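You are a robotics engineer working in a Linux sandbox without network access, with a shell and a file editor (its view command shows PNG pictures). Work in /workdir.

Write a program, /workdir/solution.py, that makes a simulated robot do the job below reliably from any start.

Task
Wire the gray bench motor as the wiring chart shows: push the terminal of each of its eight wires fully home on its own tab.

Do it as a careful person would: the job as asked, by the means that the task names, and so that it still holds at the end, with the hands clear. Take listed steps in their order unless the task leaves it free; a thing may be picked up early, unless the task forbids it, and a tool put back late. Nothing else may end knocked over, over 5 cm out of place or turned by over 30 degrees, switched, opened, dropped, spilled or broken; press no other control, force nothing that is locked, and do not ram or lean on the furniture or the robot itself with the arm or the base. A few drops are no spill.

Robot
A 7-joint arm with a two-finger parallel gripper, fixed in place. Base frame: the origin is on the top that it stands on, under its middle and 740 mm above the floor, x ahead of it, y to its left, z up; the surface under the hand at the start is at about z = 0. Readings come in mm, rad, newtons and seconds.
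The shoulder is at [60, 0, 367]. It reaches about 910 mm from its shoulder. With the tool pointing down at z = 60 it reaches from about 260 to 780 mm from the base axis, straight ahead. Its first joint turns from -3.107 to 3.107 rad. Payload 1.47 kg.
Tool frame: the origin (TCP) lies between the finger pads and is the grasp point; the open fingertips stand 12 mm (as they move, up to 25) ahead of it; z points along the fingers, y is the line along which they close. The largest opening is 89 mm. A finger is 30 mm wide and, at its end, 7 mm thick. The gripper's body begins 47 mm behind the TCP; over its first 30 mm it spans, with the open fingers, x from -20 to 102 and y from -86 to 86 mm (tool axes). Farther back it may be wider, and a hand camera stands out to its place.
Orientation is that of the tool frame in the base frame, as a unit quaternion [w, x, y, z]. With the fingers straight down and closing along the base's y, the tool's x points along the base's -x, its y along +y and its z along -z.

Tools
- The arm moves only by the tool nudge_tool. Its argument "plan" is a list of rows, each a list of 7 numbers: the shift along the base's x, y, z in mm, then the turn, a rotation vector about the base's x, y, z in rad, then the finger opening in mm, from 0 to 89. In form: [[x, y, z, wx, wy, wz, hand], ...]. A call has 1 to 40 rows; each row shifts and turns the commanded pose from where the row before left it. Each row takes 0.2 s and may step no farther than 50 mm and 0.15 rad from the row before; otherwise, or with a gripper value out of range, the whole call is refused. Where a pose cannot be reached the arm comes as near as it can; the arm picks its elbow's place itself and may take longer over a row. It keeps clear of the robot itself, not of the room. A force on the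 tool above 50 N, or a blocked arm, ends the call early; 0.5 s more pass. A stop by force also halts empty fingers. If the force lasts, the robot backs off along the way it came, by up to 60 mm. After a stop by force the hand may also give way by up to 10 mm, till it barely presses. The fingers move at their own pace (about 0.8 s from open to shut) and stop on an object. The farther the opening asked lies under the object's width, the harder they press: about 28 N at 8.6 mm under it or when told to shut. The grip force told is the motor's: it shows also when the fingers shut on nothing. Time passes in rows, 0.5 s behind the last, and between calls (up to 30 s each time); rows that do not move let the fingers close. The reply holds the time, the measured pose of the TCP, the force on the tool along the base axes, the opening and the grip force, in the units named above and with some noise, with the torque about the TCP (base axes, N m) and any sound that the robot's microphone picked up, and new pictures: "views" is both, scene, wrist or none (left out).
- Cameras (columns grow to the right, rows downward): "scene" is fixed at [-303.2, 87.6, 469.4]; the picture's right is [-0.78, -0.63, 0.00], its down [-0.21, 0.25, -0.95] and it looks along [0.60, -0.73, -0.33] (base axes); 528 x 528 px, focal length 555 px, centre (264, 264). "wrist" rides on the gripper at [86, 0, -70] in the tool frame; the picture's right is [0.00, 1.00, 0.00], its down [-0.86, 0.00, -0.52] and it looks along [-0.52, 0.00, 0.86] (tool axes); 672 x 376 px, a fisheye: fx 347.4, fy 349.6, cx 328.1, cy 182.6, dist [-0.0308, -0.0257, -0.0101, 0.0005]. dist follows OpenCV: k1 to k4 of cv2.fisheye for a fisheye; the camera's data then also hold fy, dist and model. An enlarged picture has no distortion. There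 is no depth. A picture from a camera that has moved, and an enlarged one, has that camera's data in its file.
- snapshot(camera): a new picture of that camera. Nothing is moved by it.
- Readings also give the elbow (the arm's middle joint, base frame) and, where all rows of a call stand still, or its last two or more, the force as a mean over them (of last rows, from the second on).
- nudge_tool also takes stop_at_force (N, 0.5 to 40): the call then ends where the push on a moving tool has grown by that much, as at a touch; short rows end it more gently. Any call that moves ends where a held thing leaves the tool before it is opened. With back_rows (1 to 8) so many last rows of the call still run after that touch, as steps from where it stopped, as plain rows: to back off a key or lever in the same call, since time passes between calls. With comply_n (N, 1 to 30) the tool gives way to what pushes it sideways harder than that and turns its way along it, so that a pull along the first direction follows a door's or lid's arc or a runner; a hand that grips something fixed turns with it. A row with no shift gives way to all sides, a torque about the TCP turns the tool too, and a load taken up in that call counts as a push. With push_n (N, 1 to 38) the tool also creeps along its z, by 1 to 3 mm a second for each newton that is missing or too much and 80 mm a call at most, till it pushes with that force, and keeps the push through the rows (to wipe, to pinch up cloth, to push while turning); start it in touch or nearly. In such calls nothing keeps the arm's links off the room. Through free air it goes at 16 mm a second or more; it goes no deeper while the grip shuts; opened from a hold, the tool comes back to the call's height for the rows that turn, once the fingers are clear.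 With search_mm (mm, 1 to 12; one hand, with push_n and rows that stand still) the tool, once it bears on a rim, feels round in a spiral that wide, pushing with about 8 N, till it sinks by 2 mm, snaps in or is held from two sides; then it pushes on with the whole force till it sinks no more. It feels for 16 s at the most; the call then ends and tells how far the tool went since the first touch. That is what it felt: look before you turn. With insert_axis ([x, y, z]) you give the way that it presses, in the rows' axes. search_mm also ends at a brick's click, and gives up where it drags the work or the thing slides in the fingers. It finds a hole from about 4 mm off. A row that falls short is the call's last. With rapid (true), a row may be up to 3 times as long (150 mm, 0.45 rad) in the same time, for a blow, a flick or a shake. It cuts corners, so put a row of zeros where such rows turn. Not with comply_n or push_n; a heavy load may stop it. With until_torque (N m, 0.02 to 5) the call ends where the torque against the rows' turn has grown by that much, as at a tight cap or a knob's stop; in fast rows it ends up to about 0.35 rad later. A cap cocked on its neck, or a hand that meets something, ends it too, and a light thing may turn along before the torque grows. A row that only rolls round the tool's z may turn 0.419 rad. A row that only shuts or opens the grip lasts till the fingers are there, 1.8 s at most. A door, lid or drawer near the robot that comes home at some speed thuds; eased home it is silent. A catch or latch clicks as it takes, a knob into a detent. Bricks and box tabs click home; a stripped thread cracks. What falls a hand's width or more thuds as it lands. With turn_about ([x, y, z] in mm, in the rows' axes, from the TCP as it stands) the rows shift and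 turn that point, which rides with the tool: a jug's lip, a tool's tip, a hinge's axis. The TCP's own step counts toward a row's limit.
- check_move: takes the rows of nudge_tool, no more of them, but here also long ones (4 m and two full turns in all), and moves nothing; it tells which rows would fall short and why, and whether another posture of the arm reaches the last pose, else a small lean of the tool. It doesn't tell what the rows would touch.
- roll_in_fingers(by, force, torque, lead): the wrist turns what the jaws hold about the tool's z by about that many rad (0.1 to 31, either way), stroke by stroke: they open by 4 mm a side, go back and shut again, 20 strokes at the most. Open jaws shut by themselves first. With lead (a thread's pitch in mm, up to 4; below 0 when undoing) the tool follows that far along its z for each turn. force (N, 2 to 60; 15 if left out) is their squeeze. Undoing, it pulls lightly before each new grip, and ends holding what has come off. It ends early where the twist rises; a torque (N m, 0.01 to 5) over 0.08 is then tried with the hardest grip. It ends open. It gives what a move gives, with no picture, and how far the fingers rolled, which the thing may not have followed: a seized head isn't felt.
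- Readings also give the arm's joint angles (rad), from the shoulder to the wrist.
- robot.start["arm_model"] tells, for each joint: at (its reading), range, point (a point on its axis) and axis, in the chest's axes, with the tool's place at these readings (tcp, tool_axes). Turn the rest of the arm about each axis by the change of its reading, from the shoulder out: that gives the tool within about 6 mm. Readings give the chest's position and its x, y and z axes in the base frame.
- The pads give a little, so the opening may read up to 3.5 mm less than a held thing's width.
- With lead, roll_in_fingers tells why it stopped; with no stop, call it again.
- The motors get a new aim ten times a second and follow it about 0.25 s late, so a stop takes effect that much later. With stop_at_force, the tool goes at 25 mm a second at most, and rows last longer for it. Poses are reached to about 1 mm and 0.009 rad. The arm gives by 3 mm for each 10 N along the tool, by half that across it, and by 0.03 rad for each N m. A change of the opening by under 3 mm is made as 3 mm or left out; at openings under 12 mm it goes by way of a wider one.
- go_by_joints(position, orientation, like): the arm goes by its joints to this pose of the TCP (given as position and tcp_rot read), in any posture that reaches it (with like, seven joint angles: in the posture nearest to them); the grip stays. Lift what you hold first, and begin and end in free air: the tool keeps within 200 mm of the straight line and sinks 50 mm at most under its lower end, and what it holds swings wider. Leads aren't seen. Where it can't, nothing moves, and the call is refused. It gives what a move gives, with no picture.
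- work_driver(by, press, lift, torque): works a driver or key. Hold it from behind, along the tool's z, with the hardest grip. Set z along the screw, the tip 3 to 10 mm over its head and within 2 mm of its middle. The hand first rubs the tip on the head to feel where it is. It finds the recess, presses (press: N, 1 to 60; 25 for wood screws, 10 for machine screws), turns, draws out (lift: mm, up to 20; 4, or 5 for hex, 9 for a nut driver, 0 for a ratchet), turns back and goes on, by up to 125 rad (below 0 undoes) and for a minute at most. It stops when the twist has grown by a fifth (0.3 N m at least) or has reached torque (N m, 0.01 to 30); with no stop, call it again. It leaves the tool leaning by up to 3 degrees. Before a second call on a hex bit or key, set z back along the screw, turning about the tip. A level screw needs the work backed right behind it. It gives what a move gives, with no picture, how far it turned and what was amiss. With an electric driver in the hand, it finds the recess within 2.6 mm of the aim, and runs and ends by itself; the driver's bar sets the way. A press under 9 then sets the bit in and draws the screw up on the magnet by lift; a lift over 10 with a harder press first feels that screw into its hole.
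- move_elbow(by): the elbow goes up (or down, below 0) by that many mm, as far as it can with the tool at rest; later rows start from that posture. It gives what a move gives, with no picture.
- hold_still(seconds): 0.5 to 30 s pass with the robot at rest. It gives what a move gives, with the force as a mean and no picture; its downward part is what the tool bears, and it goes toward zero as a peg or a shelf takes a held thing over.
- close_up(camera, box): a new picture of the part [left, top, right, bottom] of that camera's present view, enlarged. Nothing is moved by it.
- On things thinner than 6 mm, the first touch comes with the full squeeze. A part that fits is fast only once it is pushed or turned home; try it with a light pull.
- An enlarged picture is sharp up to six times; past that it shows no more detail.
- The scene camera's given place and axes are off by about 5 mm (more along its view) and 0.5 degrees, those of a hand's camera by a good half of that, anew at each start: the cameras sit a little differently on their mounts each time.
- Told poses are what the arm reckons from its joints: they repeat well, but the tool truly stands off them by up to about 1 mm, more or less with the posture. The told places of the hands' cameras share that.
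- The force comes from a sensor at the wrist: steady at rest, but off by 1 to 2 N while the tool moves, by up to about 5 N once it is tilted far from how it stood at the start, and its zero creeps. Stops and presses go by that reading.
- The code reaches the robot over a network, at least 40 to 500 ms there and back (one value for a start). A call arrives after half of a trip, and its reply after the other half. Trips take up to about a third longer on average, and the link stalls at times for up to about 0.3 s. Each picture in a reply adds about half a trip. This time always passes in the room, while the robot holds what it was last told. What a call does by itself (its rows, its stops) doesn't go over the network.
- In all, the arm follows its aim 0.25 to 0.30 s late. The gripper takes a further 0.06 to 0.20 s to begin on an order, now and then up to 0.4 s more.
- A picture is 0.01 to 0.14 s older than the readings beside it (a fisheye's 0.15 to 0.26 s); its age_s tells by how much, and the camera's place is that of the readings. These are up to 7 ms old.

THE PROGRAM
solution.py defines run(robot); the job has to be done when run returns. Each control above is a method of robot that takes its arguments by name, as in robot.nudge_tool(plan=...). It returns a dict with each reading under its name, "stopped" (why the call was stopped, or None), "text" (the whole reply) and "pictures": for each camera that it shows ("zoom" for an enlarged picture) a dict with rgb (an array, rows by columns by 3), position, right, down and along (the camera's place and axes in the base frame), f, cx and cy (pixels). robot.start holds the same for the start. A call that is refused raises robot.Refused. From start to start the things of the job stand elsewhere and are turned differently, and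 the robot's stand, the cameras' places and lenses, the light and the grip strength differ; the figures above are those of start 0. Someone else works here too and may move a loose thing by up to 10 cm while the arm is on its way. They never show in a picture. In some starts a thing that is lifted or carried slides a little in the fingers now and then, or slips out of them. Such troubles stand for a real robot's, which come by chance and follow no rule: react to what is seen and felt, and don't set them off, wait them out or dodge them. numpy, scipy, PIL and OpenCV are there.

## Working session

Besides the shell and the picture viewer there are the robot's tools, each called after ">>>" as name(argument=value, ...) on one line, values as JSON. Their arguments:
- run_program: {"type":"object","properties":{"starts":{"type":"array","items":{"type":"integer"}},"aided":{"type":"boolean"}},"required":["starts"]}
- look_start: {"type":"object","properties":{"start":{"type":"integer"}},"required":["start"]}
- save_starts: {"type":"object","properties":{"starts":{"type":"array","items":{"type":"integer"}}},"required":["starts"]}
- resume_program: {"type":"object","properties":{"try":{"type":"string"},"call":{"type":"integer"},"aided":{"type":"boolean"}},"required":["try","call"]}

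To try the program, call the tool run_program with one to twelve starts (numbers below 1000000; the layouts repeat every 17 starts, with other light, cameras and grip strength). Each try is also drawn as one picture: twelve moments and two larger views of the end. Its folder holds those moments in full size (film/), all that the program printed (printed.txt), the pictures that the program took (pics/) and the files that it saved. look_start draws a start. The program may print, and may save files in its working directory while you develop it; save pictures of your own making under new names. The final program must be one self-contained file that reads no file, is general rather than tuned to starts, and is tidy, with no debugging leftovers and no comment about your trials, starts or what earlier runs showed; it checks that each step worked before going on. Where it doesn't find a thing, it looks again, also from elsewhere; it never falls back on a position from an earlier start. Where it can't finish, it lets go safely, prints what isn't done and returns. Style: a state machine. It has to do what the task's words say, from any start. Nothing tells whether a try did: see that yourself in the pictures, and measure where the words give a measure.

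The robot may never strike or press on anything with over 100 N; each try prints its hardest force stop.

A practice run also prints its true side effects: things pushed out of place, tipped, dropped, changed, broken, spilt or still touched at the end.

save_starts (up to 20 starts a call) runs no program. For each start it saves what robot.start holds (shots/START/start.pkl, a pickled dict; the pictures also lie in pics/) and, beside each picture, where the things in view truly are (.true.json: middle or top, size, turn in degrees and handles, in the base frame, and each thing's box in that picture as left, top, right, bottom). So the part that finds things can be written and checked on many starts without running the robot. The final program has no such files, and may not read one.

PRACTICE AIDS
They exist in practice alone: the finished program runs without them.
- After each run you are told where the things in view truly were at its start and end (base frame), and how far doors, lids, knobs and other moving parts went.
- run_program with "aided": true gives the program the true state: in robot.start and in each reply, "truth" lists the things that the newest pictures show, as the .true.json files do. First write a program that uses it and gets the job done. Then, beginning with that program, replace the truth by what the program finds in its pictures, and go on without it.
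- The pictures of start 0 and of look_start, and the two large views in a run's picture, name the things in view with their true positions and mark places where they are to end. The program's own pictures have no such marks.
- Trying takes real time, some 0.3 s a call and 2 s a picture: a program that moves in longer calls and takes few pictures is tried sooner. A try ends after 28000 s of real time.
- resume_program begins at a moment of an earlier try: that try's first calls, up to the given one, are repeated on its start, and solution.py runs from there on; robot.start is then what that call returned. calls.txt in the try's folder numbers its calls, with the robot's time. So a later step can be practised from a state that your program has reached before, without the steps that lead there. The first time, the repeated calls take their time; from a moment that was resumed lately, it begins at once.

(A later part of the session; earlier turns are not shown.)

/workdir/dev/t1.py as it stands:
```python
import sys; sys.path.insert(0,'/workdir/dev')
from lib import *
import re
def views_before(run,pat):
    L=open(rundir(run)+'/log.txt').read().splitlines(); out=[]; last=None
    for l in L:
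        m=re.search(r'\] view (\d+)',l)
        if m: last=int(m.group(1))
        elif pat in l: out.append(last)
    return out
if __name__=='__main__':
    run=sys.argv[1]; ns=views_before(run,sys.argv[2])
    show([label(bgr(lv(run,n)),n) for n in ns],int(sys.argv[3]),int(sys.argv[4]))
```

>>> run_program(starts=[408,409,410,411,412,413,414,415,416,405,406,407], aided=true)

```text
start 408: the program ran to its end; ended at 797 s after 472 calls; force stops 0; side effects: none; picture: runs/046_start408/film.png
truly, at the start (base frame, mm): white motor wire middle [225.0, -399.0, 12.0]; white spade terminal middle [210.0, -454.0, 3.0], turned 175.0 degrees; black motor wire middle [198.0, -386.0, 9.0]; black spade terminal middle [158.0, -458.0, 3.0], turned -179.0 degrees; green motor wire middle [160.0, -368.0, 8.0]; green spade terminal middle [70.0, -444.0, 3.0], turned 180.0 degrees; red motor wire middle [234.0, -612.0, 17.0]; red spade terminal middle [210.0, -589.0, 3.0], turned 0.0 degrees; orange motor wire middle [209.0, -605.0, 10.0]; orange spade terminal middle [176.0, -545.0, 3.0], turned -1.0 degrees; brown motor wire middle [192.0, -615.0, 8.0]; brown spade terminal middle [145.0, -538.0, 3.0], turned 6.0 degrees; blue motor wire middle [184.0, -657.0, 7.0]; blue spade terminal middle [123.0, -596.0, 3.0], turned 8.0 degrees; yellow motor wire middle [161.0, -667.0, 6.0]; yellow spade terminal middle [72.0, -587.0, 3.0], turned 7.0 degrees
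truly, at the end (base frame, mm): white motor wire middle [211.0, -449.0, 60.0]; white spade terminal middle [246.0, -478.0, 98.0], turned -90.0 degrees; black motor wire middle [203.0, -423.0, 43.0]; black spade terminal middle [246.0, -448.0, 98.0], turned -90.0 degrees; green motor wire middle [193.0, -466.0, 39.0]; green spade terminal middle [246.0, -540.0, 98.0], turned -90.0 degrees; red motor wire middle [216.0, -547.0, 43.0]; red spade terminal middle [246.0, -521.0, 56.0], turned -90.0 degrees; orange motor wire middle [208.0, -573.0, 27.0]; orange spade terminal middle [246.0, -551.0, 56.0], turned -90.0 degrees; brown motor wire middle [199.0, -551.0, 23.0]; brown spade terminal middle [246.0, -491.0, 56.0], turned -90.0 degrees; blue motor wire middle [193.0, -563.0, 36.0]; blue spade terminal middle [246.0, -508.0, 98.0], turned -90.0 degrees; yellow motor wire middle [177.0, -540.0, 16.0]; yellow spade terminal middle [246.0, -461.0, 56.0], turned -90.0 degrees
All eight terminals are home.

start 409: the program ran to its end; ended at 782 s after 467 calls; force stops 0; side effects: none; picture: runs/046_start409/film.png
truly, at the start (base frame, mm): white motor wire middle [323.0, -389.0, 12.0]; white spade terminal middle [294.0, -432.0, 3.0], turned 176.0 degrees; black motor wire middle [305.0, -372.0, 9.0]; black spade terminal middle [262.0, -431.0, 3.0], turned 178.0 degrees; green motor wire middle [266.0, -381.0, 8.0]; green spade terminal middle [190.0, -475.0, 3.0], turned 176.0 degrees; red motor wire middle [339.0, -614.0, 19.0]; red spade terminal middle [314.0, -597.0, 3.0], turned 7.0 degrees; orange motor wire middle [317.0, -619.0, 10.0]; orange spade terminal middle [285.0, -575.0, 3.0], turned 0.0 degrees; brown motor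 wire middle [297.0, -629.0, 8.0]; brown spade terminal middle [248.0, -565.0, 3.0], turned 2.0 degrees; blue motor wire middle [279.0, -653.0, 7.0]; blue spade terminal middle [218.0, -589.0, 3.0], turned -5.0 degrees; yellow motor wire middle [262.0, -652.0, 6.0]; yellow spade terminal middle [175.0, -553.0, 3.0], turned 2.0 degrees
truly, at the end (base frame, mm): white motor wire middle [310.0, -446.0, 63.0]; white spade terminal middle [346.0, -478.0, 98.0], turned -90.0 degrees; black motor wire middle [301.0, -422.0, 46.0]; black spade terminal middle [346.0, -448.0, 98.0], turned -90.0 degrees; green motor wire middle [293.0, -468.0, 38.0]; green spade terminal middle [346.0, -540.0, 98.0], turned -90.0 degrees; red motor wire middle [314.0, -549.0, 45.0]; red spade terminal middle [346.0, -521.0, 56.0], turned -91.0 degrees; orange motor wire middle [305.0, -574.0, 33.0]; orange spade terminal middle [346.0, -551.0, 56.0], turned -90.0 degrees; brown motor wire middle [297.0, -543.0, 24.0]; brown spade terminal middle [346.0, -491.0, 56.0], turned -90.0 degrees; blue motor wire middle [294.0, -567.0, 36.0]; blue spade terminal middle [346.0, -508.0, 98.0], turned -90.0 degrees; yellow motor wire middle [277.0, -548.0, 17.0]; yellow spade terminal middle [346.0, -461.0, 56.0], turned -90.0 degrees
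All eight terminals are home.

start 410: the program ran to its end; ended at 1254 s after 697 calls; force stops 0; side effects: none; picture: runs/046_start410/film.png
truly, at the start (base frame, mm): white motor wire middle [447.0, 273.0, 12.0]; white spade terminal middle [500.0, 259.0, 3.0], turned -88.0 degrees; black motor wire middle [428.0, 248.0, 9.0]; black spade terminal middle [493.0, 202.0, 3.0], turned -88.0 degrees; green motor wire middle [405.0, 218.0, 8.0]; green spade terminal middle [471.0, 128.0, 3.0], turned -90.0 degrees; red motor wire middle [637.0, 274.0, 13.0]; red spade terminal middle [592.0, 271.0, 3.0], turned 97.0 degrees; orange motor wire middle [676.0, 265.0, 10.0]; orange spade terminal middle [646.0, 226.0, 3.0], turned 89.0 degrees; brown motor wire middle [661.0, 240.0, 9.0]; brown spade terminal middle [582.0, 200.0, 3.0], turned 87.0 degrees; blue motor wire middle [703.0, 233.0, 7.0]; blue spade terminal middle [636.0, 178.0, 3.0], turned 90.0 degrees; yellow motor wire middle [695.0, 220.0, 6.0]; yellow spade terminal middle [585.0, 160.0, 3.0], turned 98.0 degrees
truly, at the end (base frame, mm): white motor wire middle [499.0, 261.0, 61.0]; white spade terminal middle [528.0, 295.0, 98.0], turned 0.0 degrees; black motor wire middle [471.0, 252.0, 45.0]; black spade terminal middle [498.0, 295.0, 98.0], turned 0.0 degrees; green motor wire middle [518.0, 243.0, 37.0]; green spade terminal middle [590.0, 295.0, 98.0], turned 0.0 degrees; red motor wire middle [599.0, 267.0, 36.0]; red spade terminal middle [571.0, 295.0, 56.0], turned 0.0 degrees; orange motor wire middle [625.0, 256.0, 33.0]; orange spade terminal middle [601.0, 295.0, 56.0], turned 0.0 degrees; brown motor wire middle [609.0, 254.0, 23.0]; brown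 spade terminal middle [541.0, 295.0, 56.0], turned 0.0 degrees; blue motor wire middle [596.0, 238.0, 41.0]; blue spade terminal middle [558.0, 295.0, 98.0], turned 0.0 degrees; yellow motor wire middle [612.0, 237.0, 14.0]; yellow spade terminal middle [511.0, 295.0, 56.0], turned 0.0 degrees
All eight terminals are home.

start 411: the program ran to its end; ended at 849 s after 518 calls; force stops 0; side effects: none; picture: runs/046_start411/film.png
truly, at the start (base frame, mm): white motor wire middle [322.0, -443.0, 12.0]; white spade terminal middle [299.0, -493.0, 3.0], turned 179.0 degrees; black motor wire middle [298.0, -415.0, 9.0]; black spade terminal middle [243.0, -461.0, 3.0], turned -173.0 degrees; green motor wire middle [272.0, -396.0, 8.0]; green spade terminal middle [189.0, -453.0, 3.0], turned -173.0 degrees; red motor wire middle [329.0, -663.0, 16.0]; red spade terminal middle [302.0, -644.0, 3.0], turned 4.0 degrees; orange motor wire middle [312.0, -655.0, 10.0]; orange spade terminal middle [288.0, -595.0, 3.0], turned -8.0 degrees; brown motor wire middle [300.0, -694.0, 8.0]; brown spade terminal middle [247.0, -652.0, 3.0], turned 5.0 degrees; blue motor wire middle [279.0, -681.0, 8.0]; blue spade terminal middle [229.0, -589.0, 3.0], turned -3.0 degrees; yellow motor wire middle [255.0, -709.0, 6.0]; yellow spade terminal middle [152.0, -624.0, 3.0], turned 3.0 degrees
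truly, at the end (base frame, mm): white motor wire middle [310.0, -496.0, 61.0]; white spade terminal middle [346.0, -528.0, 98.0], turned -90.0 degrees; black motor wire middle [302.0, -465.0, 51.0]; black spade terminal middle [346.0, -498.0, 98.0], turned -90.0 degrees; green motor wire middle [293.0, -519.0, 38.0]; green spade terminal middle [346.0, -590.0, 98.0], turned -90.0 degrees; red motor wire middle [317.0, -598.0, 43.0]; red spade terminal middle [346.0, -571.0, 56.0], turned -90.0 degrees; orange motor wire middle [310.0, -624.0, 25.0]; orange spade terminal middle [346.0, -601.0, 56.0], turned -90.0 degrees; brown motor wire middle [295.0, -593.0, 32.0]; brown spade terminal middle [346.0, -541.0, 56.0], turned -90.0 degrees; blue motor wire middle [295.0, -620.0, 36.0]; blue spade terminal middle [346.0, -558.0, 98.0], turned -90.0 degrees; yellow motor wire middle [278.0, -598.0, 17.0]; yellow spade terminal middle [346.0, -511.0, 56.0], turned -90.0 degrees
All eight terminals are home.

start 412: the program ran to its end; ended at 1284 s after 612 calls; force stops 0; side effects: none; picture: runs/046_start412/film.png
truly, at the start (base frame, mm): white motor wire middle [258.0, -361.0, 12.0]; white spade terminal middle [231.0, -422.0, 3.0], turned 178.0 degrees; black motor wire middle [252.0, -317.0, 9.0]; black spade terminal middle [207.0, -370.0, 3.0], turned -173.0 degrees; green motor wire middle [226.0, -307.0, 8.0]; green spade terminal middle [159.0, -380.0, 3.0], turned 179.0 degrees; red motor wire middle [293.0, -564.0, 22.0]; red spade terminal middle [284.0, -538.0, 3.0], turned 4.0 degrees; orange motor wire middle [260.0, -549.0, 10.0]; orange spade terminal middle [227.0, -483.0, 3.0], turned -6.0 degrees; brown motor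 wire middle [250.0, -588.0, 8.0]; brown spade terminal middle [208.0, -535.0, 3.0], turned 2.0 degrees; blue motor wire middle [230.0, -589.0, 7.0]; blue spade terminal middle [166.0, -504.0, 3.0], turned 4.0 degrees; yellow motor wire middle [203.0, -600.0, 6.0]; yellow spade terminal middle [104.0, -506.0, 3.0], turned -2.0 degrees
truly, at the end (base frame, mm): white motor wire middle [261.0, -398.0, 58.0]; white spade terminal middle [296.0, -428.0, 98.0], turned -90.0 degrees; black motor wire middle [250.0, -367.0, 52.0]; black spade terminal middle [296.0, -398.0, 98.0], turned -90.0 degrees; green motor wire middle [242.0, -424.0, 37.0]; green spade terminal middle [296.0, -490.0, 98.0], turned -90.0 degrees; red motor wire middle [269.0, -508.0, 41.0]; red spade terminal middle [296.0, -471.0, 56.0], turned -90.0 degrees; orange motor wire middle [264.0, -533.0, 26.0]; orange spade terminal middle [296.0, -501.0, 56.0], turned -90.0 degrees; brown motor wire middle [246.0, -499.0, 32.0]; brown spade terminal middle [296.0, -441.0, 56.0], turned -90.0 degrees; blue motor wire middle [247.0, -523.0, 36.0]; blue spade terminal middle [296.0, -458.0, 98.0], turned -90.0 degrees; yellow motor wire middle [231.0, -499.0, 16.0]; yellow spade terminal middle [296.0, -411.0, 56.0], turned -90.0 degrees
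All eight terminals are home.

start 413: the program ran to its end; ended at 707 s after 436 calls; force stops 0; side effects: none; picture: runs/046_start413/film.png
truly, at the start (base frame, mm): white motor wire middle [320.0, -346.0, 12.0]; white spade terminal middle [302.0, -396.0, 3.0], turned -174.0 degrees; black motor wire middle [296.0, -340.0, 9.0]; black spade terminal middle [258.0, -416.0, 3.0], turned -178.0 degrees; green motor wire middle [276.0, -297.0, 8.0]; green spade terminal middle [196.0, -358.0, 3.0], turned 173.0 degrees; red motor wire middle [324.0, -561.0, 16.0]; red spade terminal middle [300.0, -552.0, 3.0], turned -6.0 degrees; orange motor wire middle [318.0, -559.0, 10.0]; orange spade terminal middle [279.0, -502.0, 3.0], turned 5.0 degrees; brown motor wire middle [298.0, -587.0, 9.0]; brown spade terminal middle [246.0, -533.0, 3.0], turned -2.0 degrees; blue motor wire middle [279.0, -596.0, 7.0]; blue spade terminal middle [217.0, -522.0, 3.0], turned 2.0 degrees; yellow motor wire middle [260.0, -597.0, 6.0]; yellow spade terminal middle [180.0, -495.0, 3.0], turned -7.0 degrees
truly, at the end (base frame, mm): white motor wire middle [310.0, -397.0, 60.0]; white spade terminal middle [346.0, -428.0, 98.0], turned -90.0 degrees; black motor wire middle [303.0, -373.0, 43.0]; black spade terminal middle [346.0, -398.0, 98.0], turned -90.0 degrees; green motor wire middle [293.0, -424.0, 38.0]; green spade terminal middle [346.0, -490.0, 98.0], turned -90.0 degrees; red motor wire middle [315.0, -496.0, 49.0]; red spade terminal middle [346.0, -471.0, 56.0], turned -90.0 degrees; orange motor wire middle [311.0, -530.0, 26.0]; orange spade terminal middle [346.0, -501.0, 56.0], turned -90.0 degrees; brown motor wire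 middle [296.0, -500.0, 31.0]; brown spade terminal middle [346.0, -441.0, 56.0], turned -90.0 degrees; blue motor wire middle [294.0, -519.0, 37.0]; blue spade terminal middle [346.0, -458.0, 98.0], turned -90.0 degrees; yellow motor wire middle [278.0, -498.0, 17.0]; yellow spade terminal middle [346.0, -411.0, 56.0], turned -90.0 degrees
All eight terminals are home.

start 414: the program ran to its end; ended at 896 s after 539 calls; force stops 0; side effects: none; picture: runs/046_start414/film.png
truly, at the start (base frame, mm): white motor wire middle [325.0, -380.0, 12.0]; white spade terminal middle [305.0, -408.0, 3.0], turned -175.0 degrees; black motor wire middle [312.0, -386.0, 10.0]; black spade terminal middle [279.0, -466.0, 3.0], turned 174.0 degrees; green motor wire middle [269.0, -366.0, 8.0]; green spade terminal middle [175.0, -440.0, 3.0], turned -174.0 degrees; red motor wire middle [327.0, -598.0, 14.0]; red spade terminal middle [312.0, -559.0, 3.0], turned 6.0 degrees; orange motor wire middle [317.0, -627.0, 10.0]; orange spade terminal middle [282.0, -598.0, 3.0], turned -2.0 degrees; brown motor wire middle [307.0, -624.0, 8.0]; brown spade terminal middle [280.0, -552.0, 3.0], turned -5.0 degrees; blue motor wire middle [284.0, -630.0, 7.0]; blue spade terminal middle [232.0, -538.0, 3.0], turned 2.0 degrees; yellow motor wire middle [254.0, -642.0, 6.0]; yellow spade terminal middle [163.0, -539.0, 3.0], turned -3.0 degrees
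truly, at the end (base frame, mm): white motor wire middle [311.0, -452.0, 63.0]; white spade terminal middle [346.0, -478.0, 98.0], turned -90.0 degrees; black motor wire middle [306.0, -424.0, 39.0]; black spade terminal middle [346.0, -448.0, 98.0], turned -90.0 degrees; green motor wire middle [297.0, -455.0, 40.0]; green spade terminal middle [346.0, -540.0, 98.0], turned -90.0 degrees; red motor wire middle [315.0, -550.0, 42.0]; red spade terminal middle [346.0, -521.0, 56.0], turned -90.0 degrees; orange motor wire middle [308.0, -575.0, 36.0]; orange spade terminal middle [346.0, -551.0, 56.0], turned -90.0 degrees; brown motor wire middle [297.0, -545.0, 23.0]; brown spade terminal middle [346.0, -491.0, 56.0], turned -90.0 degrees; blue motor wire middle [296.0, -572.0, 36.0]; blue spade terminal middle [346.0, -508.0, 98.0], turned -90.0 degrees; yellow motor wire middle [280.0, -550.0, 17.0]; yellow spade terminal middle [346.0, -461.0, 56.0], turned -90.0 degrees
All eight terminals are home.

start 415: the program ran to its end; ended at 903 s after 444 calls; force stops 0; side effects: none; picture: runs/046_start415/film.png
truly, at the start (base frame, mm): white motor wire middle [321.0, -382.0, 13.0]; white spade terminal middle [286.0, -415.0, 3.0], turned -177.0 degrees; black motor wire middle [302.0, -360.0, 9.0]; black spade terminal middle [249.0, -403.0, 3.0], turned 180.0 degrees; green motor wire middle [257.0, -383.0, 9.0]; green spade terminal middle [173.0, -475.0, 3.0], turned -179.0 degrees; red motor wire middle [328.0, -606.0, 15.0]; red spade terminal middle [306.0, -574.0, 3.0], turned -1.0 degrees; orange motor wire middle [309.0, -607.0, 10.0]; orange spade terminal middle [276.0, -550.0, 3.0], turned -4.0 degrees; brown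 motor wire middle [295.0, -626.0, 8.0]; brown spade terminal middle [246.0, -560.0, 3.0], turned 1.0 degrees; blue motor wire middle [279.0, -644.0, 7.0]; blue spade terminal middle [216.0, -567.0, 3.0], turned 3.0 degrees; yellow motor wire middle [257.0, -654.0, 6.0]; yellow spade terminal middle [168.0, -563.0, 3.0], turned -7.0 degrees
truly, at the end (base frame, mm): white motor wire middle [310.0, -443.0, 67.0]; white spade terminal middle [346.0, -478.0, 98.0], turned -90.0 degrees; black motor wire middle [301.0, -420.0, 50.0]; black spade terminal middle [346.0, -448.0, 98.0], turned -90.0 degrees; green motor wire middle [294.0, -467.0, 38.0]; green spade terminal middle [346.0, -540.0, 98.0], turned -90.0 degrees; red motor wire middle [315.0, -550.0, 42.0]; red spade terminal middle [346.0, -521.0, 56.0], turned -90.0 degrees; orange motor wire middle [307.0, -573.0, 28.0]; orange spade terminal middle [346.0, -551.0, 56.0], turned -90.0 degrees; brown motor wire middle [299.0, -549.0, 23.0]; brown spade terminal middle [346.0, -491.0, 56.0], turned -90.0 degrees; blue motor wire middle [294.0, -569.0, 36.0]; blue spade terminal middle [346.0, -508.0, 98.0], turned -90.0 degrees; yellow motor wire middle [278.0, -547.0, 17.0]; yellow spade terminal middle [346.0, -461.0, 56.0], turned -90.0 degrees
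All eight terminals are home.

start 416: the program ran to its end; ended at 1090 s after 536 calls; force stops 0; side effects: none; picture: runs/046_start416/film.png
truly, at the start (base frame, mm): white motor wire middle [281.0, -434.0, 13.0]; white spade terminal middle [262.0, -473.0, 3.0], turned 173.0 degrees; black motor wire middle [261.0, -425.0, 9.0]; black spade terminal middle [225.0, -491.0, 3.0], turned 176.0 degrees; green motor wire middle [214.0, -431.0, 8.0]; green spade terminal middle [141.0, -526.0, 3.0], turned -173.0 degrees; red motor wire middle [287.0, -664.0, 18.0]; red spade terminal middle [261.0, -646.0, 3.0], turned 4.0 degrees; orange motor wire middle [260.0, -656.0, 10.0]; orange spade terminal middle [227.0, -599.0, 3.0], turned 1.0 degrees; brown motor wire middle [248.0, -691.0, 8.0]; brown spade terminal middle [207.0, -646.0, 3.0], turned -5.0 degrees; blue motor wire middle [226.0, -681.0, 8.0]; blue spade terminal middle [170.0, -592.0, 3.0], turned -8.0 degrees; yellow motor wire middle [209.0, -689.0, 6.0]; yellow spade terminal middle [129.0, -579.0, 3.0], turned -8.0 degrees
truly, at the end (base frame, mm): white motor wire middle [261.0, -502.0, 60.0]; white spade terminal middle [296.0, -528.0, 98.0], turned -90.0 degrees; black motor wire middle [253.0, -474.0, 43.0]; black spade terminal middle [296.0, -498.0, 98.0], turned -90.0 degrees; green motor wire middle [244.0, -516.0, 37.0]; green spade terminal middle [296.0, -590.0, 98.0], turned -90.0 degrees; red motor wire middle [265.0, -597.0, 46.0]; red spade terminal middle [296.0, -571.0, 56.0], turned -90.0 degrees; orange motor wire middle [259.0, -625.0, 26.0]; orange spade terminal middle [296.0, -601.0, 56.0], turned -90.0 degrees; brown motor wire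 middle [245.0, -595.0, 32.0]; brown spade terminal middle [296.0, -541.0, 56.0], turned -90.0 degrees; blue motor wire middle [246.0, -623.0, 36.0]; blue spade terminal middle [296.0, -558.0, 98.0], turned -90.0 degrees; yellow motor wire middle [230.0, -602.0, 17.0]; yellow spade terminal middle [296.0, -511.0, 56.0], turned -90.0 degrees
All eight terminals are home.

start 405: the program ran to its end; ended at 1086 s after 543 calls; force stops 0; side effects: none; picture: runs/046_start405/film.png
truly, at the start (base frame, mm): white motor wire middle [331.0, -341.0, 12.0]; white spade terminal middle [325.0, -389.0, 3.0], turned -180.0 degrees; black motor wire middle [298.0, -331.0, 9.0]; black spade terminal middle [253.0, -400.0, 3.0], turned -175.0 degrees; green motor wire middle [277.0, -312.0, 8.0]; green spade terminal middle [212.0, -393.0, 3.0], turned -179.0 degrees; red motor wire middle [318.0, -538.0, 13.0]; red spade terminal middle [311.0, -493.0, 3.0], turned -8.0 degrees; orange motor wire middle [312.0, -564.0, 10.0]; orange spade terminal middle [281.0, -514.0, 3.0], turned -3.0 degrees; brown motor wire middle [295.0, -571.0, 8.0]; brown spade terminal middle [248.0, -499.0, 3.0], turned 5.0 degrees; blue motor wire middle [278.0, -598.0, 7.0]; blue spade terminal middle [217.0, -527.0, 3.0], turned -2.0 degrees; yellow motor wire middle [263.0, -622.0, 6.0]; yellow spade terminal middle [184.0, -547.0, 3.0], turned -5.0 degrees
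truly, at the end (base frame, mm): white motor wire middle [311.0, -399.0, 62.0]; white spade terminal middle [346.0, -428.0, 98.0], turned -90.0 degrees; black motor wire middle [303.0, -369.0, 45.0]; black spade terminal middle [346.0, -398.0, 98.0], turned -90.0 degrees; green motor wire middle [292.0, -418.0, 38.0]; green spade terminal middle [346.0, -490.0, 98.0], turned -90.0 degrees; red motor wire middle [316.0, -499.0, 38.0]; red spade terminal middle [346.0, -471.0, 56.0], turned -90.0 degrees; orange motor wire middle [306.0, -526.0, 33.0]; orange spade terminal middle [346.0, -501.0, 56.0], turned -90.0 degrees; brown motor wire middle [297.0, -494.0, 23.0]; brown spade terminal middle [346.0, -441.0, 56.0], turned -90.0 degrees; blue motor wire middle [292.0, -514.0, 36.0]; blue spade terminal middle [346.0, -458.0, 98.0], turned -90.0 degrees; yellow motor wire middle [278.0, -489.0, 16.0]; yellow spade terminal middle [346.0, -411.0, 56.0], turned -90.0 degrees
All eight terminals are home.

start 406: the program ran to its end; ended at 927 s after 568 calls; force stops 0; side effects: none; picture: runs/046_start406/film.png
truly, at the start (base frame, mm): white motor wire middle [319.0, -406.0, 12.0]; white spade terminal middle [313.0, -465.0, 3.0], turned -174.0 degrees; black motor wire middle [292.0, -382.0, 9.0]; black spade terminal middle [239.0, -449.0, 3.0], turned -178.0 degrees; green motor wire middle [266.0, -374.0, 7.0]; green spade terminal middle [191.0, -461.0, 3.0], turned -175.0 degrees; red motor wire middle [341.0, -612.0, 21.0]; red spade terminal middle [335.0, -584.0, 3.0], turned 0.0 degrees; orange motor wire middle [314.0, -611.0, 10.0]; orange spade terminal middle [280.0, -557.0, 3.0], turned 5.0 degrees; brown motor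 wire middle [294.0, -618.0, 8.0]; brown spade terminal middle [249.0, -544.0, 3.0], turned 0.0 degrees; blue motor wire middle [281.0, -655.0, 7.0]; blue spade terminal middle [222.0, -593.0, 3.0], turned 3.0 degrees; yellow motor wire middle [253.0, -637.0, 7.0]; yellow spade terminal middle [183.0, -527.0, 3.0], turned 2.0 degrees
truly, at the end (base frame, mm): white motor wire middle [317.0, -393.0, 12.0]; white spade terminal middle [262.0, -433.0, 4.0], turned 139.0 degrees; black motor wire middle [292.0, -382.0, 9.0]; black spade terminal middle [239.0, -449.0, 3.0], turned -178.0 degrees; green motor wire middle [266.0, -374.0, 7.0]; green spade terminal middle [191.0, -461.0, 3.0], turned -175.0 degrees; red motor wire middle [330.0, -608.0, 23.0]; red spade terminal middle [325.0, -581.0, 6.0], turned -15.0 degrees; orange motor wire middle [312.0, -577.0, 24.0]; orange spade terminal middle [346.0, -551.0, 56.0], turned -90.0 degrees; brown motor wire middle [304.0, -557.0, 24.0]; brown spade terminal middle [346.0, -491.0, 56.0], turned -90.0 degrees; blue motor wire middle [289.0, -650.0, 6.0]; blue spade terminal middle [222.0, -592.0, 3.0], turned 9.0 degrees; yellow motor wire middle [289.0, -554.0, 15.0]; yellow spade terminal middle [346.0, -461.0, 56.0], turned -90.0 degrees
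The step choose did not work: no way was found to take a terminal
Not sure: the terminal on the START tab was not seen to be fully home.
Not sure: the terminal on the COM tab was not seen to be fully home.
Not done: the RUN tab has no wire.
Not sure: the terminal on the CAP tab was not seen to be fully home.
Not done: the LINE tab has no wire.
Not done: the NEUT tab has no wire.
Not done: the LINK tab has no wire.
Not done: the GND tab has no wire.

start 407: the program ran to its end; ended at 928 s after 561 calls; force stops 0; side effects: none; picture: runs/046_start407/film.png
truly, at the start (base frame, mm): white motor wire middle [282.0, -393.0, 12.0]; white spade terminal middle [272.0, -442.0, 3.0], turned 176.0 degrees; black motor wire middle [250.0, -372.0, 9.0]; black spade terminal middle [199.0, -431.0, 3.0], turned 177.0 degrees; green motor wire middle [224.0, -368.0, 8.0]; green spade terminal middle [152.0, -454.0, 3.0], turned -179.0 degrees; red motor wire middle [272.0, -578.0, 12.0]; red spade terminal middle [276.0, -530.0, 3.0], turned 4.0 degrees; orange motor wire middle [259.0, -607.0, 10.0]; orange spade terminal middle [233.0, -550.0, 3.0], turned -6.0 degrees; brown motor wire middle [248.0, -635.0, 8.0]; brown spade terminal middle [203.0, -579.0, 3.0], turned -4.0 degrees; blue motor wire middle [231.0, -634.0, 7.0]; blue spade terminal middle [174.0, -546.0, 3.0], turned 4.0 degrees; yellow motor wire middle [210.0, -657.0, 6.0]; yellow spade terminal middle [128.0, -567.0, 3.0], turned -8.0 degrees
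truly, at the end (base frame, mm): white motor wire middle [261.0, -448.0, 59.0]; white spade terminal middle [296.0, -478.0, 98.0], turned -90.0 degrees; black motor wire middle [252.0, -420.0, 47.0]; black spade terminal middle [296.0, -448.0, 98.0], turned -90.0 degrees; green motor wire middle [243.0, -467.0, 38.0]; green spade terminal middle [296.0, -540.0, 98.0], turned -90.0 degrees; red motor wire middle [268.0, -553.0, 42.0]; red spade terminal middle [296.0, -521.0, 56.0], turned -90.0 degrees; orange motor wire middle [257.0, -576.0, 31.0]; orange spade terminal middle [296.0, -551.0, 56.0], turned -90.0 degrees; brown motor wire middle [247.0, -542.0, 24.0]; brown spade terminal middle [296.0, -491.0, 56.0], turned -90.0 degrees; blue motor wire middle [244.0, -569.0, 35.0]; blue spade terminal middle [296.0, -508.0, 98.0], turned -90.0 degrees; yellow motor wire middle [228.0, -545.0, 17.0]; yellow spade terminal middle [296.0, -461.0, 56.0], turned -90.0 degrees
All eight terminals are home.
```

```bash
cd /workdir; python dev/sm.py '046_start406' '046_start410' '046_start412' | grep -v find_motor | cut -c1-220; grep -E "loose|plan" runs/046_start406/log.txt | cut -c1-130 | head -70
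```

```text
# 046_start406
c59 v15 t5 move ends66 w35 x10 lean0.31,0.03 rest-94,72
c88 v19 t2 move ends95 w35 x11 lean0.41,-0.0
c114 v23 t2 move ends185 w35 x10 lean0.38,0.14 down0.93
c140 v27 t2 look0.68/0.95 move ends272 w35 x9 lean0.47,0.17 short [-56.96 -87.99 81.34] [-58.38 -90.16 85.55]
c168 v31 t2 look0.67/0.97 move ends362 w35 x9 lean0.39,0.12 down1.53 short [-48.14 -82.82 85.54] [-46.94 -85.9 88.93]
c197 v35 t2 look0.62/0.96 move ends466 w35 x9 lean0.49,0.11 down1.42 short [-53.44 -82.6 80.84] [-54.68 -84.92 84.47]
c225 v39 t3 plug s1 w17 x-12 snap0.6,-0.6,-1.0
c270 v45 t1 plug s1 w17 x-12 snap0.1,-0.8,-0.3
c316 v51 t0 plug s1 w17 x-12 snap0.6,-0.4,-1.2
c362 v57 t2 look0.45/0.91 move None
c384 v61 t2 move WIRE103 w17 x0 lean0.08,0.19
c421 v68 t2 move WIRE156 w17 x0
c445 v72 t2 move WIRE235 w17 x0
c469 v76 t2 move WIRE332 w17 x0
c494 v80 t2 move WIRE438 w17 x0
c518 v84 t2 move WIRE512 w17 x0 BLOCKED no way was found to take a terminal END cpu 258.915285652 927s
# 046_start410
c59 v15 t5 move ends63 w35 x10 lean0.21,0.01 down1.03 rest-70,96
c88 v19 t6 move s43 w14 x-4 down3.32 rest-124,-150
c119 v23 t2 move ends67 w35 x10 lean0.31,0.04 down1.44 rest-76,-36
c148 v27 t2 plug s7 w17 x-12 lean0.06,0.04 snap-0.7,0.7,1.6
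c194 v33 t3 plug s1 w17 x-12 down1.12 snap1.6,0.4,-0.5
c241 v39 t1 plug s1 w17 x-12 hold0.99 x1.75 p-0 r0 snap1.1,0.1,-1.0
c286 v45 t0 plug s0 w17 x-12 down1.11 snap0.8,0.4,-0.6
c319 v48 inspect 0 [0.4 -1 -0 0.94] [0.0 1 -1 0.94] [0.1 -0 1 0.96] [0.2 -0 -1 0.97]
c344 v54 t5 plug s4 w17 x8 hold0.77 x-1.51 p6 r0 hold0.81 x-0.0 p4 r0 NOSNAP1.1,-1.4,2.1 pull3.0/2.1 hold0.8 x-6.51 p-6 r0 rest-76,96
c400 v61 t5 look0.65/0.84 plug s79 w16 x8 lean-0.11,0.08 rest-58,120
c430 v65 t5 look0.58/0.95 plug s51 w17 x8 lean0.25,-0.07 hold0.64 x0.0 p-0 r0 snap0.7,0.3,-1.3
c475 v71 t4 plug s2 w17 x8 snap-2.4,0.5,-1.2
c519 v77 t6 plug s33 w19 x-12 sweep-30,6 down7.23
c549 v82 t6 plug s152 w17 x-8 lean0.09,-0.08 sweep-30,6 down4.33
c580 v87 t7 plug s1 w17 x8 snap-0.9,0.6,-0.4
c625 v93 t6 move WIRE100 w17 x0 down3.62
c653 v97 t6 plug s30 w17 x-8 lean0.04,0.03 down1.22 snap1.1,0.7,0.1
c683 v100 inspect 6 [0.8 1 -0 0.78] [0.1 1 -0 0.79] [0.1 -1 -1 0.84] [0.2 1 -2 0.76] [0.3 -0 -1 0.62] [-0.0 -0 -2 0.75] [0.6 -2 0 0.78] [0.3 -1 1 0.75] END cpu 312.786929624 1254s
# 046_start412
c59 v15 t5 move s10 w17 x4 rest-76,96
c91 v19 t2 move ends101 w35 x10 lean0.5,0.03 down1.27 rest-70,-150
c120 v23 t2 plug s74 w16 x-11 lean-0.11,-0.05 down4.46
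c148 v27 t2 look0.56/0.91 plug s187 w16 x-11 lean-0.15,0.04 down4.46
c176 v31 t2 look0.48/0.93 move ends57 w35 x-0 lean0.05,0.02 rest-64,-90
c205 v35 t2 look0.56/0.93 plug s121 w14 x-11 lean-0.11,0.05 hold0.91 x-1.5 p-4 r0 snap2.7,-0.4,-0.1
c251 v41 t3 plug s1 w17 x-12 snap0.3,-0.4,-0.2
c297 v47 t1 plug s0 w17 x-12 snap1.2,-0.6,-0.5
c342 v53 t0 plug s0 w17 x-12 snap1.1,-0.2,-0.7
c375 v56 inspect 0 [-0.1 0 -1 0.94] [-0.2 1 0 0.81] [-0.4 0 0 0.89] [-0.3 -1 -1 0.93]
c401 v62 t4 move ends63 w35 x-7 lean-0.07,-0.0 rest-112,114
c431 v66 t5 plug s3 w17 x8 snap0.7,-0.7,-0.6
c476 v72 t4 plug s2 w17 x8 hold0.85 x3.23 p12 r0 hold0.68 x0.25 p-2 r0 snap-0.2,-0.6,-0.5
c521 v78 t6 plug s0 w17 x-8 snap1.1,-0.4,-0.7
c566 v84 t7 plug s1 w17 x8 snap-1.1,-0.8,-0.3
c598 v87 inspect 7 [0.1 0 3 0.71] [-0.1 2 1 0.72] [-0.4 -1 -1 0.76] [-0.1 -0 -0 0.78] [0.3 1 2 0.61] [0.2 2 4 0.73] [-0.5 1 -1 0.7] [-0.5 1 -0 0.72] END cpu 333.992031224 1284s
[47s c58] loose {2: (-24, -78, 3, 90, 0, 0), 3: (-79, -51, 3, 94, 0, 0), 1: (-110, -39, 3, 90, 0, 0), 0: (-176, -21, 3, 93, 0, 0),
[47s c59] plan 5 lay elsewhere 200 ('ends', 66, 35.0, [10.2, 0.0, 23.9], [0.31, 0.03])
[58s c64] replan 5 False ('ends', 66, 35.0, [10.2, 0.0, 23.9], [0.31, 0.03])
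[89s c87] loose {2: (-24, -78, 3, 89, 0, 0), 3: (-79, -51, 3, 94, 0, 0), 1: (-110, -39, 3, 90, 0, 0), 0: (-176, -21, 3, 93, 0, 0),
[89s c87] plan 2 plug in 170 None
[89s c88] plan 2 lay elsewhere 230 ('ends', 96, 35.0, [10.4, 0.0, 24.0], [0.5, -0.01])
[100s c93] replan 2 False ('ends', 95, 35.0, [10.6, 0.0, 24.0], [0.41, -0.0])
[127s c113] loose {2: (-26, -79, 6, 109, 11, -10), 3: (-79, -51, 3, 102, 0, 0), 1: (-110, -39, 3, 96, 0, 0), 0: (-176, -21, 3, 92,
[127s c113] plan 2 plug in 170 None
[127s c114] plan 2 lay elsewhere 305 ('ends', 185, 35.0, [9.1, -0.0, 21.7], [0.47, 0.16])
[140s c119] replan 2 False ('ends', 185, 35.0, [9.6, 0.0, 21.8], [0.38, 0.14])
[167s c139] loose {2: (-26, -77, 7, 109, 14, -8), 3: (-79, -52, 3, 101, 0, 0), 1: (-110, -39, 3, 97, 0, 0), 0: (-176, -21, 3, 92, 
[167s c139] plan 2 plug in 170 None
[167s c140] plan 2 lay elsewhere 380 ('ends', 272, 35.0, [8.8, 0.0, 21.1], [0.47, 0.16])
[181s c145] replan 2 False ('ends', 272, 35.0, [9.0, 0.0, 21.6], [0.47, 0.17])
[210s c167] loose {2: (-24, -77, 7, 106, 18, -5), 3: (-79, -52, 3, 101, 0, 0), 1: (-110, -39, 3, 96, 0, 0), 0: (-176, -21, 3, 92, 
[210s c167] plan 2 plug in 170 None
[210s c168] plan 2 lay elsewhere 455 ('ends', 363, 35.0, [8.9, 0.0, 20.2], [0.39, 0.11])
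[224s c173] replan 2 False ('ends', 362, 35.0, [8.9, 0.0, 20.2], [0.39, 0.12])
[253s c196] loose {2: (-21, -76, 7, 102, 17, -14), 3: (-79, -52, 3, 101, 0, 0), 1: (-110, -39, 3, 97, 0, 0), 0: (-176, -21, 3, 92,
[253s c196] plan 2 plug in 170 None
[253s c197] plan 2 lay elsewhere 530 ('ends', 465, 35.0, [8.5, -0.0, 20.6], [0.49, 0.1])
[267s c202] replan 2 False ('ends', 466, 35.0, [8.7, 0.0, 21.0], [0.49, 0.11])
[293s c224] loose {2: (-24, -74, 9, 91, 23, -2), 3: (-79, -51, 3, 100, 0, 0), 1: (-110, -39, 3, 97, 0, 0), 0: (-176, -21, 3, 92, 0
[293s c224] plan 2 plug in 170 None
[293s c224] plan 2 lay elsewhere 605 None
[293s c224] plan 2 draw out by its wire -30 False
[293s c225] plan 3 plug in 170 ('sides', 1, 17.0, [-12.0, 0.0, 22.3], [-0.0, -0.0])
[309s c230] replan 3 True ('sides', 1, 17.0, [-12.0, -0.0, 22.3], [-0.0, -0.0])
[371s c269] loose {2: (-28, -73, 7, 61, 13, 25), 1: (-110, -39, 3, 97, 0, 0), 0: (-176, -21, 3, 92, 0, 0), 5: (-97, 73, 3, -131, 0
[371s c269] plan 2 plug in 170 None
[371s c269] plan 2 lay elsewhere 605 None
[371s c269] plan 2 draw out by its wire -30 False
[371s c270] plan 1 plug in 170 ('sides', 1, 17.0, [-12.0, -0.0, 22.3], [0.0, -0.0])
[390s c275] replan 1 True ('sides', 1, 17.0, [-12.0, 0.0, 22.3], [-0.0, -0.0])
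[454s c315] loose {2: (-30, -70, 7, 60, 11, 24), 0: (-176, -21, 3, 92, 0, 0), 5: (-97, 73, 3, -132, 0, 0), 4: (-120, 57, 3, -87, 0
[454s c315] plan 2 plug in 170 None
[454s c315] plan 2 lay elsewhere 605 None
[454s c315] plan 2 draw out by its wire -30 False
[454s c316] plan 0 plug in 170 ('sides', 1, 17.0, [-12.0, -0.0, 22.3], [0.0, -0.0])
[479s c321] replan 0 True ('sides', 1, 17.0, [-12.0, -0.0, 22.3], [0.0, 0.0])
[542s c361] loose {2: (-29, -71, 3, 55, 0, 0), 5: (-97, 73, 3, -131, 0, 0), 4: (-120, 57, 3, -88, 0, 0), 6: (-138, -86, 3, 99, 0, 
[542s c361] plan 2 plug in 170 None
[542s c362] plan 2 lay elsewhere 605 ('sides', 141, 19.0, [13.2, -0.0, 24.4], [0.35, 0.4])
[564s c366] replan 2 False None
[584s c381] loose {2: (-30, -71, 6, 60, 11, 24), 5: (-97, 73, 3, -131, 0, 0), 4: (-121, 57, 3, -88, 0, 0), 6: (-138, -87, 3, 99, 0
[584s c381] plan 2 plug in 170 None
[584s c381] plan 2 lay elsewhere 605 None
[584s c381] plan 2 draw out by its wire -30 False
[584s c381] plan 2 plug in 350 None
[584s c381] plan 2 lay elsewhere 785 None
[584s c384] plan 2 draw out by its wire 150 ('wire', 103, 17.0, [0.0, 0.0, 18.2], [0.08, 0.19])
[584s c384] replan 2 False ('wire', 103, 17.0, [0.0, 0.0, 18.2], [0.08, 0.19])
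[627s c408] loose {2: (-34, -75, 3, 69, 0, 0), 5: (-97, 73, 3, -131, 0, 0), 4: (-120, 57, 3, -88, 0, 0), 6: (-138, -86, 3, 99, 0, 
[627s c408] plan 2 plug in 170 None
[627s c408] plan 2 lay elsewhere 605 None
[627s c408] plan 2 draw out by its wire -30 False
[627s c408] plan 2 plug in 350 None
[627s c408] plan 2 lay elsewhere 785 None
[627s c408] plan 2 draw out by its wire 150 None
[627s c408] plan 2 plug in inf None
[627s c408] plan 2 lay elsewhere inf None
[627s c408] plan 2 draw out by its wire inf None
[645s c420] loose {2: (-34, -75, 3, 71, 0, 0), 5: (-97, 73, 3, -131, 0, 0), 4: (-121, 57, 3, -88, 0, 0), 6: (-138, -86, 3, 99, 0, 
[645s c420] plan 2 plug in 170 None
[645s c420] plan 2 lay elsewhere 605 None
[645s c420] plan 2 draw out by its wire -30 False
[645s c420] plan 2 plug in 350 None
[645s c420] plan 2 lay elsewhere 785 None
[645s c421] plan 2 draw out by its wire 150 ('wire', 156, 17.0, [0.0, 0.0, 18.2], [0.0, 0.0])
```

```bash
cd /workdir; awk -v a=88 -v b=135 '{ if (match($0,/c[0-9]+/)) { n=substr($0,RSTART+1,RLENGTH-1)+0; if (n>=a && n<=b) print } }' runs/046_start406/log.txt | grep -v "plan\|view" | cut -c1-170
```

```text
[89s c88] == approach 2
   c89 n5 w35 [-91.8 -77.2 184.6] yaw-1.1 tilt0.2 F [-0.1  0.1 -0.1] 35.2 0.0 j0.1,-0.1,0.9,2.0  
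   c90 n22 w35 [-56.7 -76.9  83.4] yaw-1.3 tilt29.9 F [-0.2 -0.1  0.2] 35.2 0.0 j0.5,0.3,0.6,1.5  
[100s c92] close look [-24.44 -78.59   3.3 ] 89.9 [-0.75 -0.13 -0.  ] [0.93 0.91] free [-23.87 -78.58   2.9 ] [89. -0. -2.] [0.93 0.95]
[100s c93] == part_wires 2
   c94 n13 w35 [-30.2 -79.3  40. ] yaw0.3 tilt23.9 F [-0.5  0.2  1.2] 35.2 0.1 j0.3,0.2,0.5,1.6  
[106s c94] == pick 2
   c96 n7 w35 [-24.9 -79.1  29.4] yaw-0.4 tilt23.9 F [-0.6  0.5  4. ] 35.5 0.2 j0.3,0.3,0.5,1.6  
[109s c96] down [-0.37 -0.48 -0.04]
   c97 n1 w22 [-24.5 -78.8  30.8] yaw-0.3 tilt24.2 F [-2.1  3.7  8.5] 21.6 0.4 j0.3,0.3,0.5,1.6  stopped in row 1: the held thing left the tool; the commanded pose is 
[111s c97] == let_go 2
   c98 n1 w22 [-24.4 -78.9  30.9] yaw-0.3 tilt24.1 F [-0.6  0.   1.4] 21.6 0.6 j0.3,0.3,0.5,1.6  
[112s c98] == withdraw 2
   c100 n13 w22 [-49.  -78.8  87.2] yaw-0.2 tilt24.1 F [ 0.1 -0.1  0.3] 21.6 0.1 j0.3,0.3,0.6,1.6  
   c101 n4 w22 [-77.7 -77.8 186. ] yaw-0.5 tilt0.2 F [0.1 0.1 0.1] 21.6 0.0 j0.1,-0.0,1.0,2.0  
[117s c101] == survey 2
   c103 n4 w89 [-51.6 -84.7 218.9] yaw0.2 tilt-25.3 F [-0.3  0.   0.1] 88.8 0.0 j-0.1,-0.3,1.5,2.2  
   c107 n6 w89 [-52.2  84.4 220.2] yaw0.2 tilt-25.0 F [-0.2  0.1 -0.2] 88.8 0.0 j-0.0,-0.3,1.2,2.4  
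   c111 n6 w89 [-194.3    0.3  194.5] yaw0.1 tilt7.1 F [ 0.   0.  -0.3] 88.8 0.1 j-0.1,0.2,0.8,1.6  
[127s c113] loose {2: (-26, -79, 6, 109, 11, -10), 3: (-79, -51, 3, 102, 0, 0), 1: (-110, -39, 3, 96, 0, 0), 0: (-176, -21, 3, 92, 0, 0), 5: (-97, 73, 3, -131, 0, 0), 4: 
[127s c113] == choose 2
[127s c114] == approach 2
   c115 n5 w35 [ -89.7 -100.7  185.5] yaw19.2 tilt-0.2 F [0.  0.3 0. ] 34.7 0.1 j-0.0,0.0,1.0,1.6  
   c116 n22 w35 [-58.8 -90.   82. ] yaw19.0 tilt30.2 F [-0.4  0.2  0.3] 34.7 0.0 j0.3,0.4,0.9,1.2  
[140s c118] close look [-23.27 -78.73   3.3 ] 95.3 [ 2.48  0.33 -2.72] [0.71 0.59] free [-25.84 -79.25   5.31] [109.  11.  -9.] [0.95 0.97]
[140s c119] == part_wires 2
   c120 n13 w35 [-31.8 -81.4  39.1] yaw19.1 tilt24.2 F [ 0.1 -0.1  0.2] 34.7 0.3 j0.2,0.3,0.8,1.3  
[146s c120] == pick 2
   c122 n7 w35 [-26.9 -80.3  30. ] yaw19.7 tilt24.1 F [-1.1  0.1  3.3] 35.2 0.1 j0.2,0.3,0.8,1.3  
[149s c122] down [-0.98 -0.98  0.93]
   c123 n1 w22 [-26.5 -80.2  31. ] yaw19.7 tilt23.7 F [-1.3  0.9  5. ] 24.8 7.0 j0.2,0.3,0.8,1.3  
[150s c123] == let_go 2
   c124 n1 w31 [-27.2 -80.3  31.9] yaw19.7 tilt23.7 F [-0.3 -0.1  0.5] 30.7 0.1 j0.2,0.3,0.8,1.3  
[152s c124] == withdraw 2
   c126 n13 w31 [-50.5 -87.1  85.4] yaw19.7 tilt23.6 F [-0.1  0.2  0.2] 30.7 0.0 j0.2,0.3,0.9,1.3  
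   c127 n4 w31 [-75.8 -97.8 185.8] yaw19.4 tilt0.2 F [-0.  -0.2 -0. ] 30.7 0.0 j-0.1,0.0,1.0,1.6  
[157s c127] == survey 2
   c129 n6 w89 [-52.6 -85.2 219.2] yaw0.5 tilt-25.1 F [-0.3 -0.1 -0.3] 88.3 0.0 j-0.3,-0.2,1.4,2.1  
   c133 n6 w89 [-51.5  85.4 219.8] yaw-0.0 tilt-25.0 F [ 0.1 -0.2 -0. ] 88.3 0.1 j-0.2,-0.3,1.2,2.4  
```

```bash
cd /workdir; cat dev/vw.py; python dev/vw.py 046_start406 3 520 19 20 23 24 35 36; ls runs/046_start406/film | head; awk -v a=381 -v b=500 '{ if (match($0,/c[0-9]+/)) { n=substr($0,RSTART+1,RLENGTH-1)+0; if (n>=a && n<=b) print } }' runs/046_start406/log.txt | grep -v "\] plan\|w89" | cut -c1-150 | head -70
```

```text
import sys; sys.path.insert(0,'/workdir/dev')
from t1 import *
show([label(bgr(lv(sys.argv[1],int(k))),k) for k in sys.argv[4:]],int(sys.argv[2]),int(sys.argv[3]))
00_0s.png
01_29s.png
02_62s.png
03_99s.png
04_142s.png
05_206s.png
06_289s.png
07_425s.png
08_594s.png
09_698s.png
[584s c381] view 60
[584s c381] loose {2: (-30, -71, 6, 60, 11, 24), 5: (-97, 73, 3, -131, 0, 0), 4: (-121, 57, 3, -88, 0, 0), 6: (-138, -87, 3, 99, 0, 0), 7: (-168, 45, 
[584s c381] == choose 2
[584s c382] unreachable [ -65.39 -150.97  185.  ] would fall short: row 4, 5, 6, 7 (row 4: the arm is stretched; short by 49.0 mm and 0.209 rad; anoth
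[584s c383] unreachable [ -65.39 -150.97  185.  ] would fall short: row 9, 10, 11, 12 (row 9: the arm is stretched; short by 50.0 mm and 0.227 rad; an
[584s c384] == approach_wire 2
[584s c384] replan 2 False ('wire', 103, 17.0, [0.0, 0.0, 18.2], [0.08, 0.19])
   c385 n11 w17 [ -54.3 -123.9  184.7] yaw68.1 tilt-0.2 F [-0.1  0.  -0.3] 17.3 0.0 j-0.2,0.1,1.1,0.7  
   c386 n28 w17 [ -44.3 -101.5   52. ] yaw68.3 tilt12.2 F [-0.1  0.4 -0.2] 17.3 0.0 j-0.1,0.3,1.2,0.6  
[605s c388] view 61
[605s c388] devlook ('TRUE', array([-24.09,  -2.8 ,  51.46]), 103)
[605s c388] == pick 2
   c390 n7 w17 [-44.  -98.5  39.2] yaw68.3 tilt12.2 F [-0.2  0.3  0.2] 17.3 0.0 j-0.1,0.3,1.1,0.6  
[608s c390] down [ 0.42 -0.01  0.44]
   c391 n1 w0 [-44.1 -98.5  38.8] yaw68.2 tilt12.0 F [-0.2  0.4 -0. ] 0.3 26.5 j-0.1,0.3,1.1,0.6  
[609s c391] == let_go 2
   c392 n1 w17 [-44.1 -98.5  38.8] yaw68.2 tilt12.0 F [-0.3  0.4 -0.1] 17.3 0.1 j-0.1,0.3,1.1,0.6  
[610s c392] == withdraw 2
   c394 n13 w17 [ -49.3 -110.1   99.8] yaw68.2 tilt12.0 F [-0.4  0.4 -0.3] 17.3 0.0 j-0.1,0.2,1.3,0.6  
   c395 n3 w17 [ -53.8 -123.2  185. ] yaw68.2 tilt0.1 F [-0.1  0.6 -0.2] 17.3 0.1 j-0.1,0.1,1.1,0.7  
[615s c395] == survey 2
[619s c399] view 62
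[622s c403] view 63
[625s c407] view 64
[627s c408] elbow [-0.89, 0.37, -0.552, 2.032, 0.44, 0.822, 1.421] [-1.445, 0.319, 0.04, 2.044, 0.166, 0.77, 1.611] [-194.02   -0.63  194.25]
[627s c408] loose {2: (-34, -75, 3, 69, 0, 0), 5: (-97, 73, 3, -131, 0, 0), 4: (-120, 57, 3, -88, 0, 0), 6: (-138, -86, 3, 99, 0, 0), 7: (-168, 45, 3,
[627s c408] == choose 2
[627s c408] == survey 2
[639s c412] view 65
[642s c416] view 66
[645s c420] view 67
[645s c420] loose {2: (-34, -75, 3, 71, 0, 0), 5: (-97, 73, 3, -131, 0, 0), 4: (-121, 57, 3, -88, 0, 0), 6: (-138, -86, 3, 99, 0, 0), 7: (-168, 45, 3,
[645s c420] == choose 2
[645s c421] == approach_wire 2
[645s c421] replan 2 False ('wire', 156, 17.0, [0.0, 0.0, 18.2], [0.0, 0.0])
   c422 n14 w17 [-52.8 -82.1 185. ] yaw94.6 tilt0.4 F [ 0.   0.5 -0.4] 17.3 0.1 j0.2,-0.2,1.0,0.4  
   c423 n13 w17 [-53.2 -83.4 121.7] yaw94.1 tilt-0.3 F [ 0.   0.4 -0.3] 17.3 0.0 j0.2,-0.2,0.9,0.4  
[664s c425] view 68
[664s c425] devlook ('TRUE', array([ -6.8 , -19.72, 115.91]), 98)
[664s c425] == pick 2
   c427 n7 w17 [-53.4 -82.8 109.1] yaw94.6 tilt-0.1 F [-0.2  0.4 -0.2] 17.3 0.0 j0.2,-0.2,0.9,0.4  
[667s c427] down [-0.44  0.19 -0.06]
   c428 n1 w0 [-53.2 -83.1 109.2] yaw94.6 tilt0.1 F [-0.   0.5 -0.1] 0.0 20.4 j0.2,-0.2,0.9,0.4  
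[668s c428] == let_go 2
   c429 n1 w17 [-53.2 -83.  109.1] yaw94.6 tilt0.1 F [-0.1  0.4 -0.1] 16.8 0.0 j0.2,-0.2,0.9,0.4  
[669s c429] == withdraw 2
   c431 n13 w17 [-53.1 -83.3 172.1] yaw94.6 tilt0.1 F [ 0.   0.5 -0.1] 16.8 0.1 j0.2,-0.2,1.0,0.4  
   c432 n1 w17 [-53.2 -83.  183.1] yaw94.6 tilt0.1 F [ 0.   0.5 -0.3] 16.8 0.1 j0.2,-0.2,1.0,0.4  
[673s c432] == survey 2
[678s c436] view 69
[681s c440] view 70
[685s c444] view 71
[685s c444] loose {2: (-34, -75, 3, 68, 0, 0), 5: (-97, 73, 3, -131, 0, 0), 4: (-120, 57, 3, -88, 0, 0), 6: (-138, -86, 3, 99, 0, 0), 7: (-168, 45, 3,
[685s c444] == choose 2
[685s c445] == approach_wire 2
[685s c445] replan 2 False ('wire', 235, 17.0, [0.0, 0.0, 18.2], [0.0, 0.0])
   c446 n15 w17 [-51.6 -85.6 185.9] yaw98.6 tilt0.2 F [ 0.   0.1 -0.4] 17.3 0.2 j0.1,-0.1,1.0,0.3  
   c447 n14 w17 [-51.  -84.5 116.5] yaw98.6 tilt0.3 F [-0.1 -0.1 -0.1] 17.3 0.0 j0.1,-0.1,0.9,0.3  
[707s c449] view 72
[707s c449] devlook ('TRUE', array([ -5.7 , -17.14, 111.43]), 98)
[707s c449] == pick 2
   c451 n7 w17 [-51.2 -85.6 105. ] yaw98.6 tilt-0.3 F [ 0.1  0.3 -0.5] 17.3 0.1 j0.1,-0.1,0.8,0.3  
[710s c451] down [-0.15 -0.62 -0.16]
   c452 n1 w0 [-51.2 -85.6 105. ] yaw98.6 tilt-0.3 F [ 0.   0.4 -0.3] 0.0 20.8 j0.1,-0.1,0.8,0.3  
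[711s c452] == let_go 2
   c453 n1 w17 [-51.2 -85.6 104.9] yaw99.2 tilt-0.3 F [ 0.   0.4 -0.3] 16.8 0.0 j0.1,-0.1,0.8,0.3  
[712s c453] == withdraw 2
   c455 n13 w17 [-51.6 -85.4 167.7] yaw99.1 tilt-0.4 F [ 0.2  0.1 -0.4] 16.8 0.0 j0.1,-0.1,1.0,0.3  
   c456 n1 w17 [-49.8 -85.3 185.2] yaw99.1 tilt0.3 F [-0.  -0.   0.1] 16.8 0.0 j0.1,-0.0,1.0,0.3  
[716s c456] == survey 2
```

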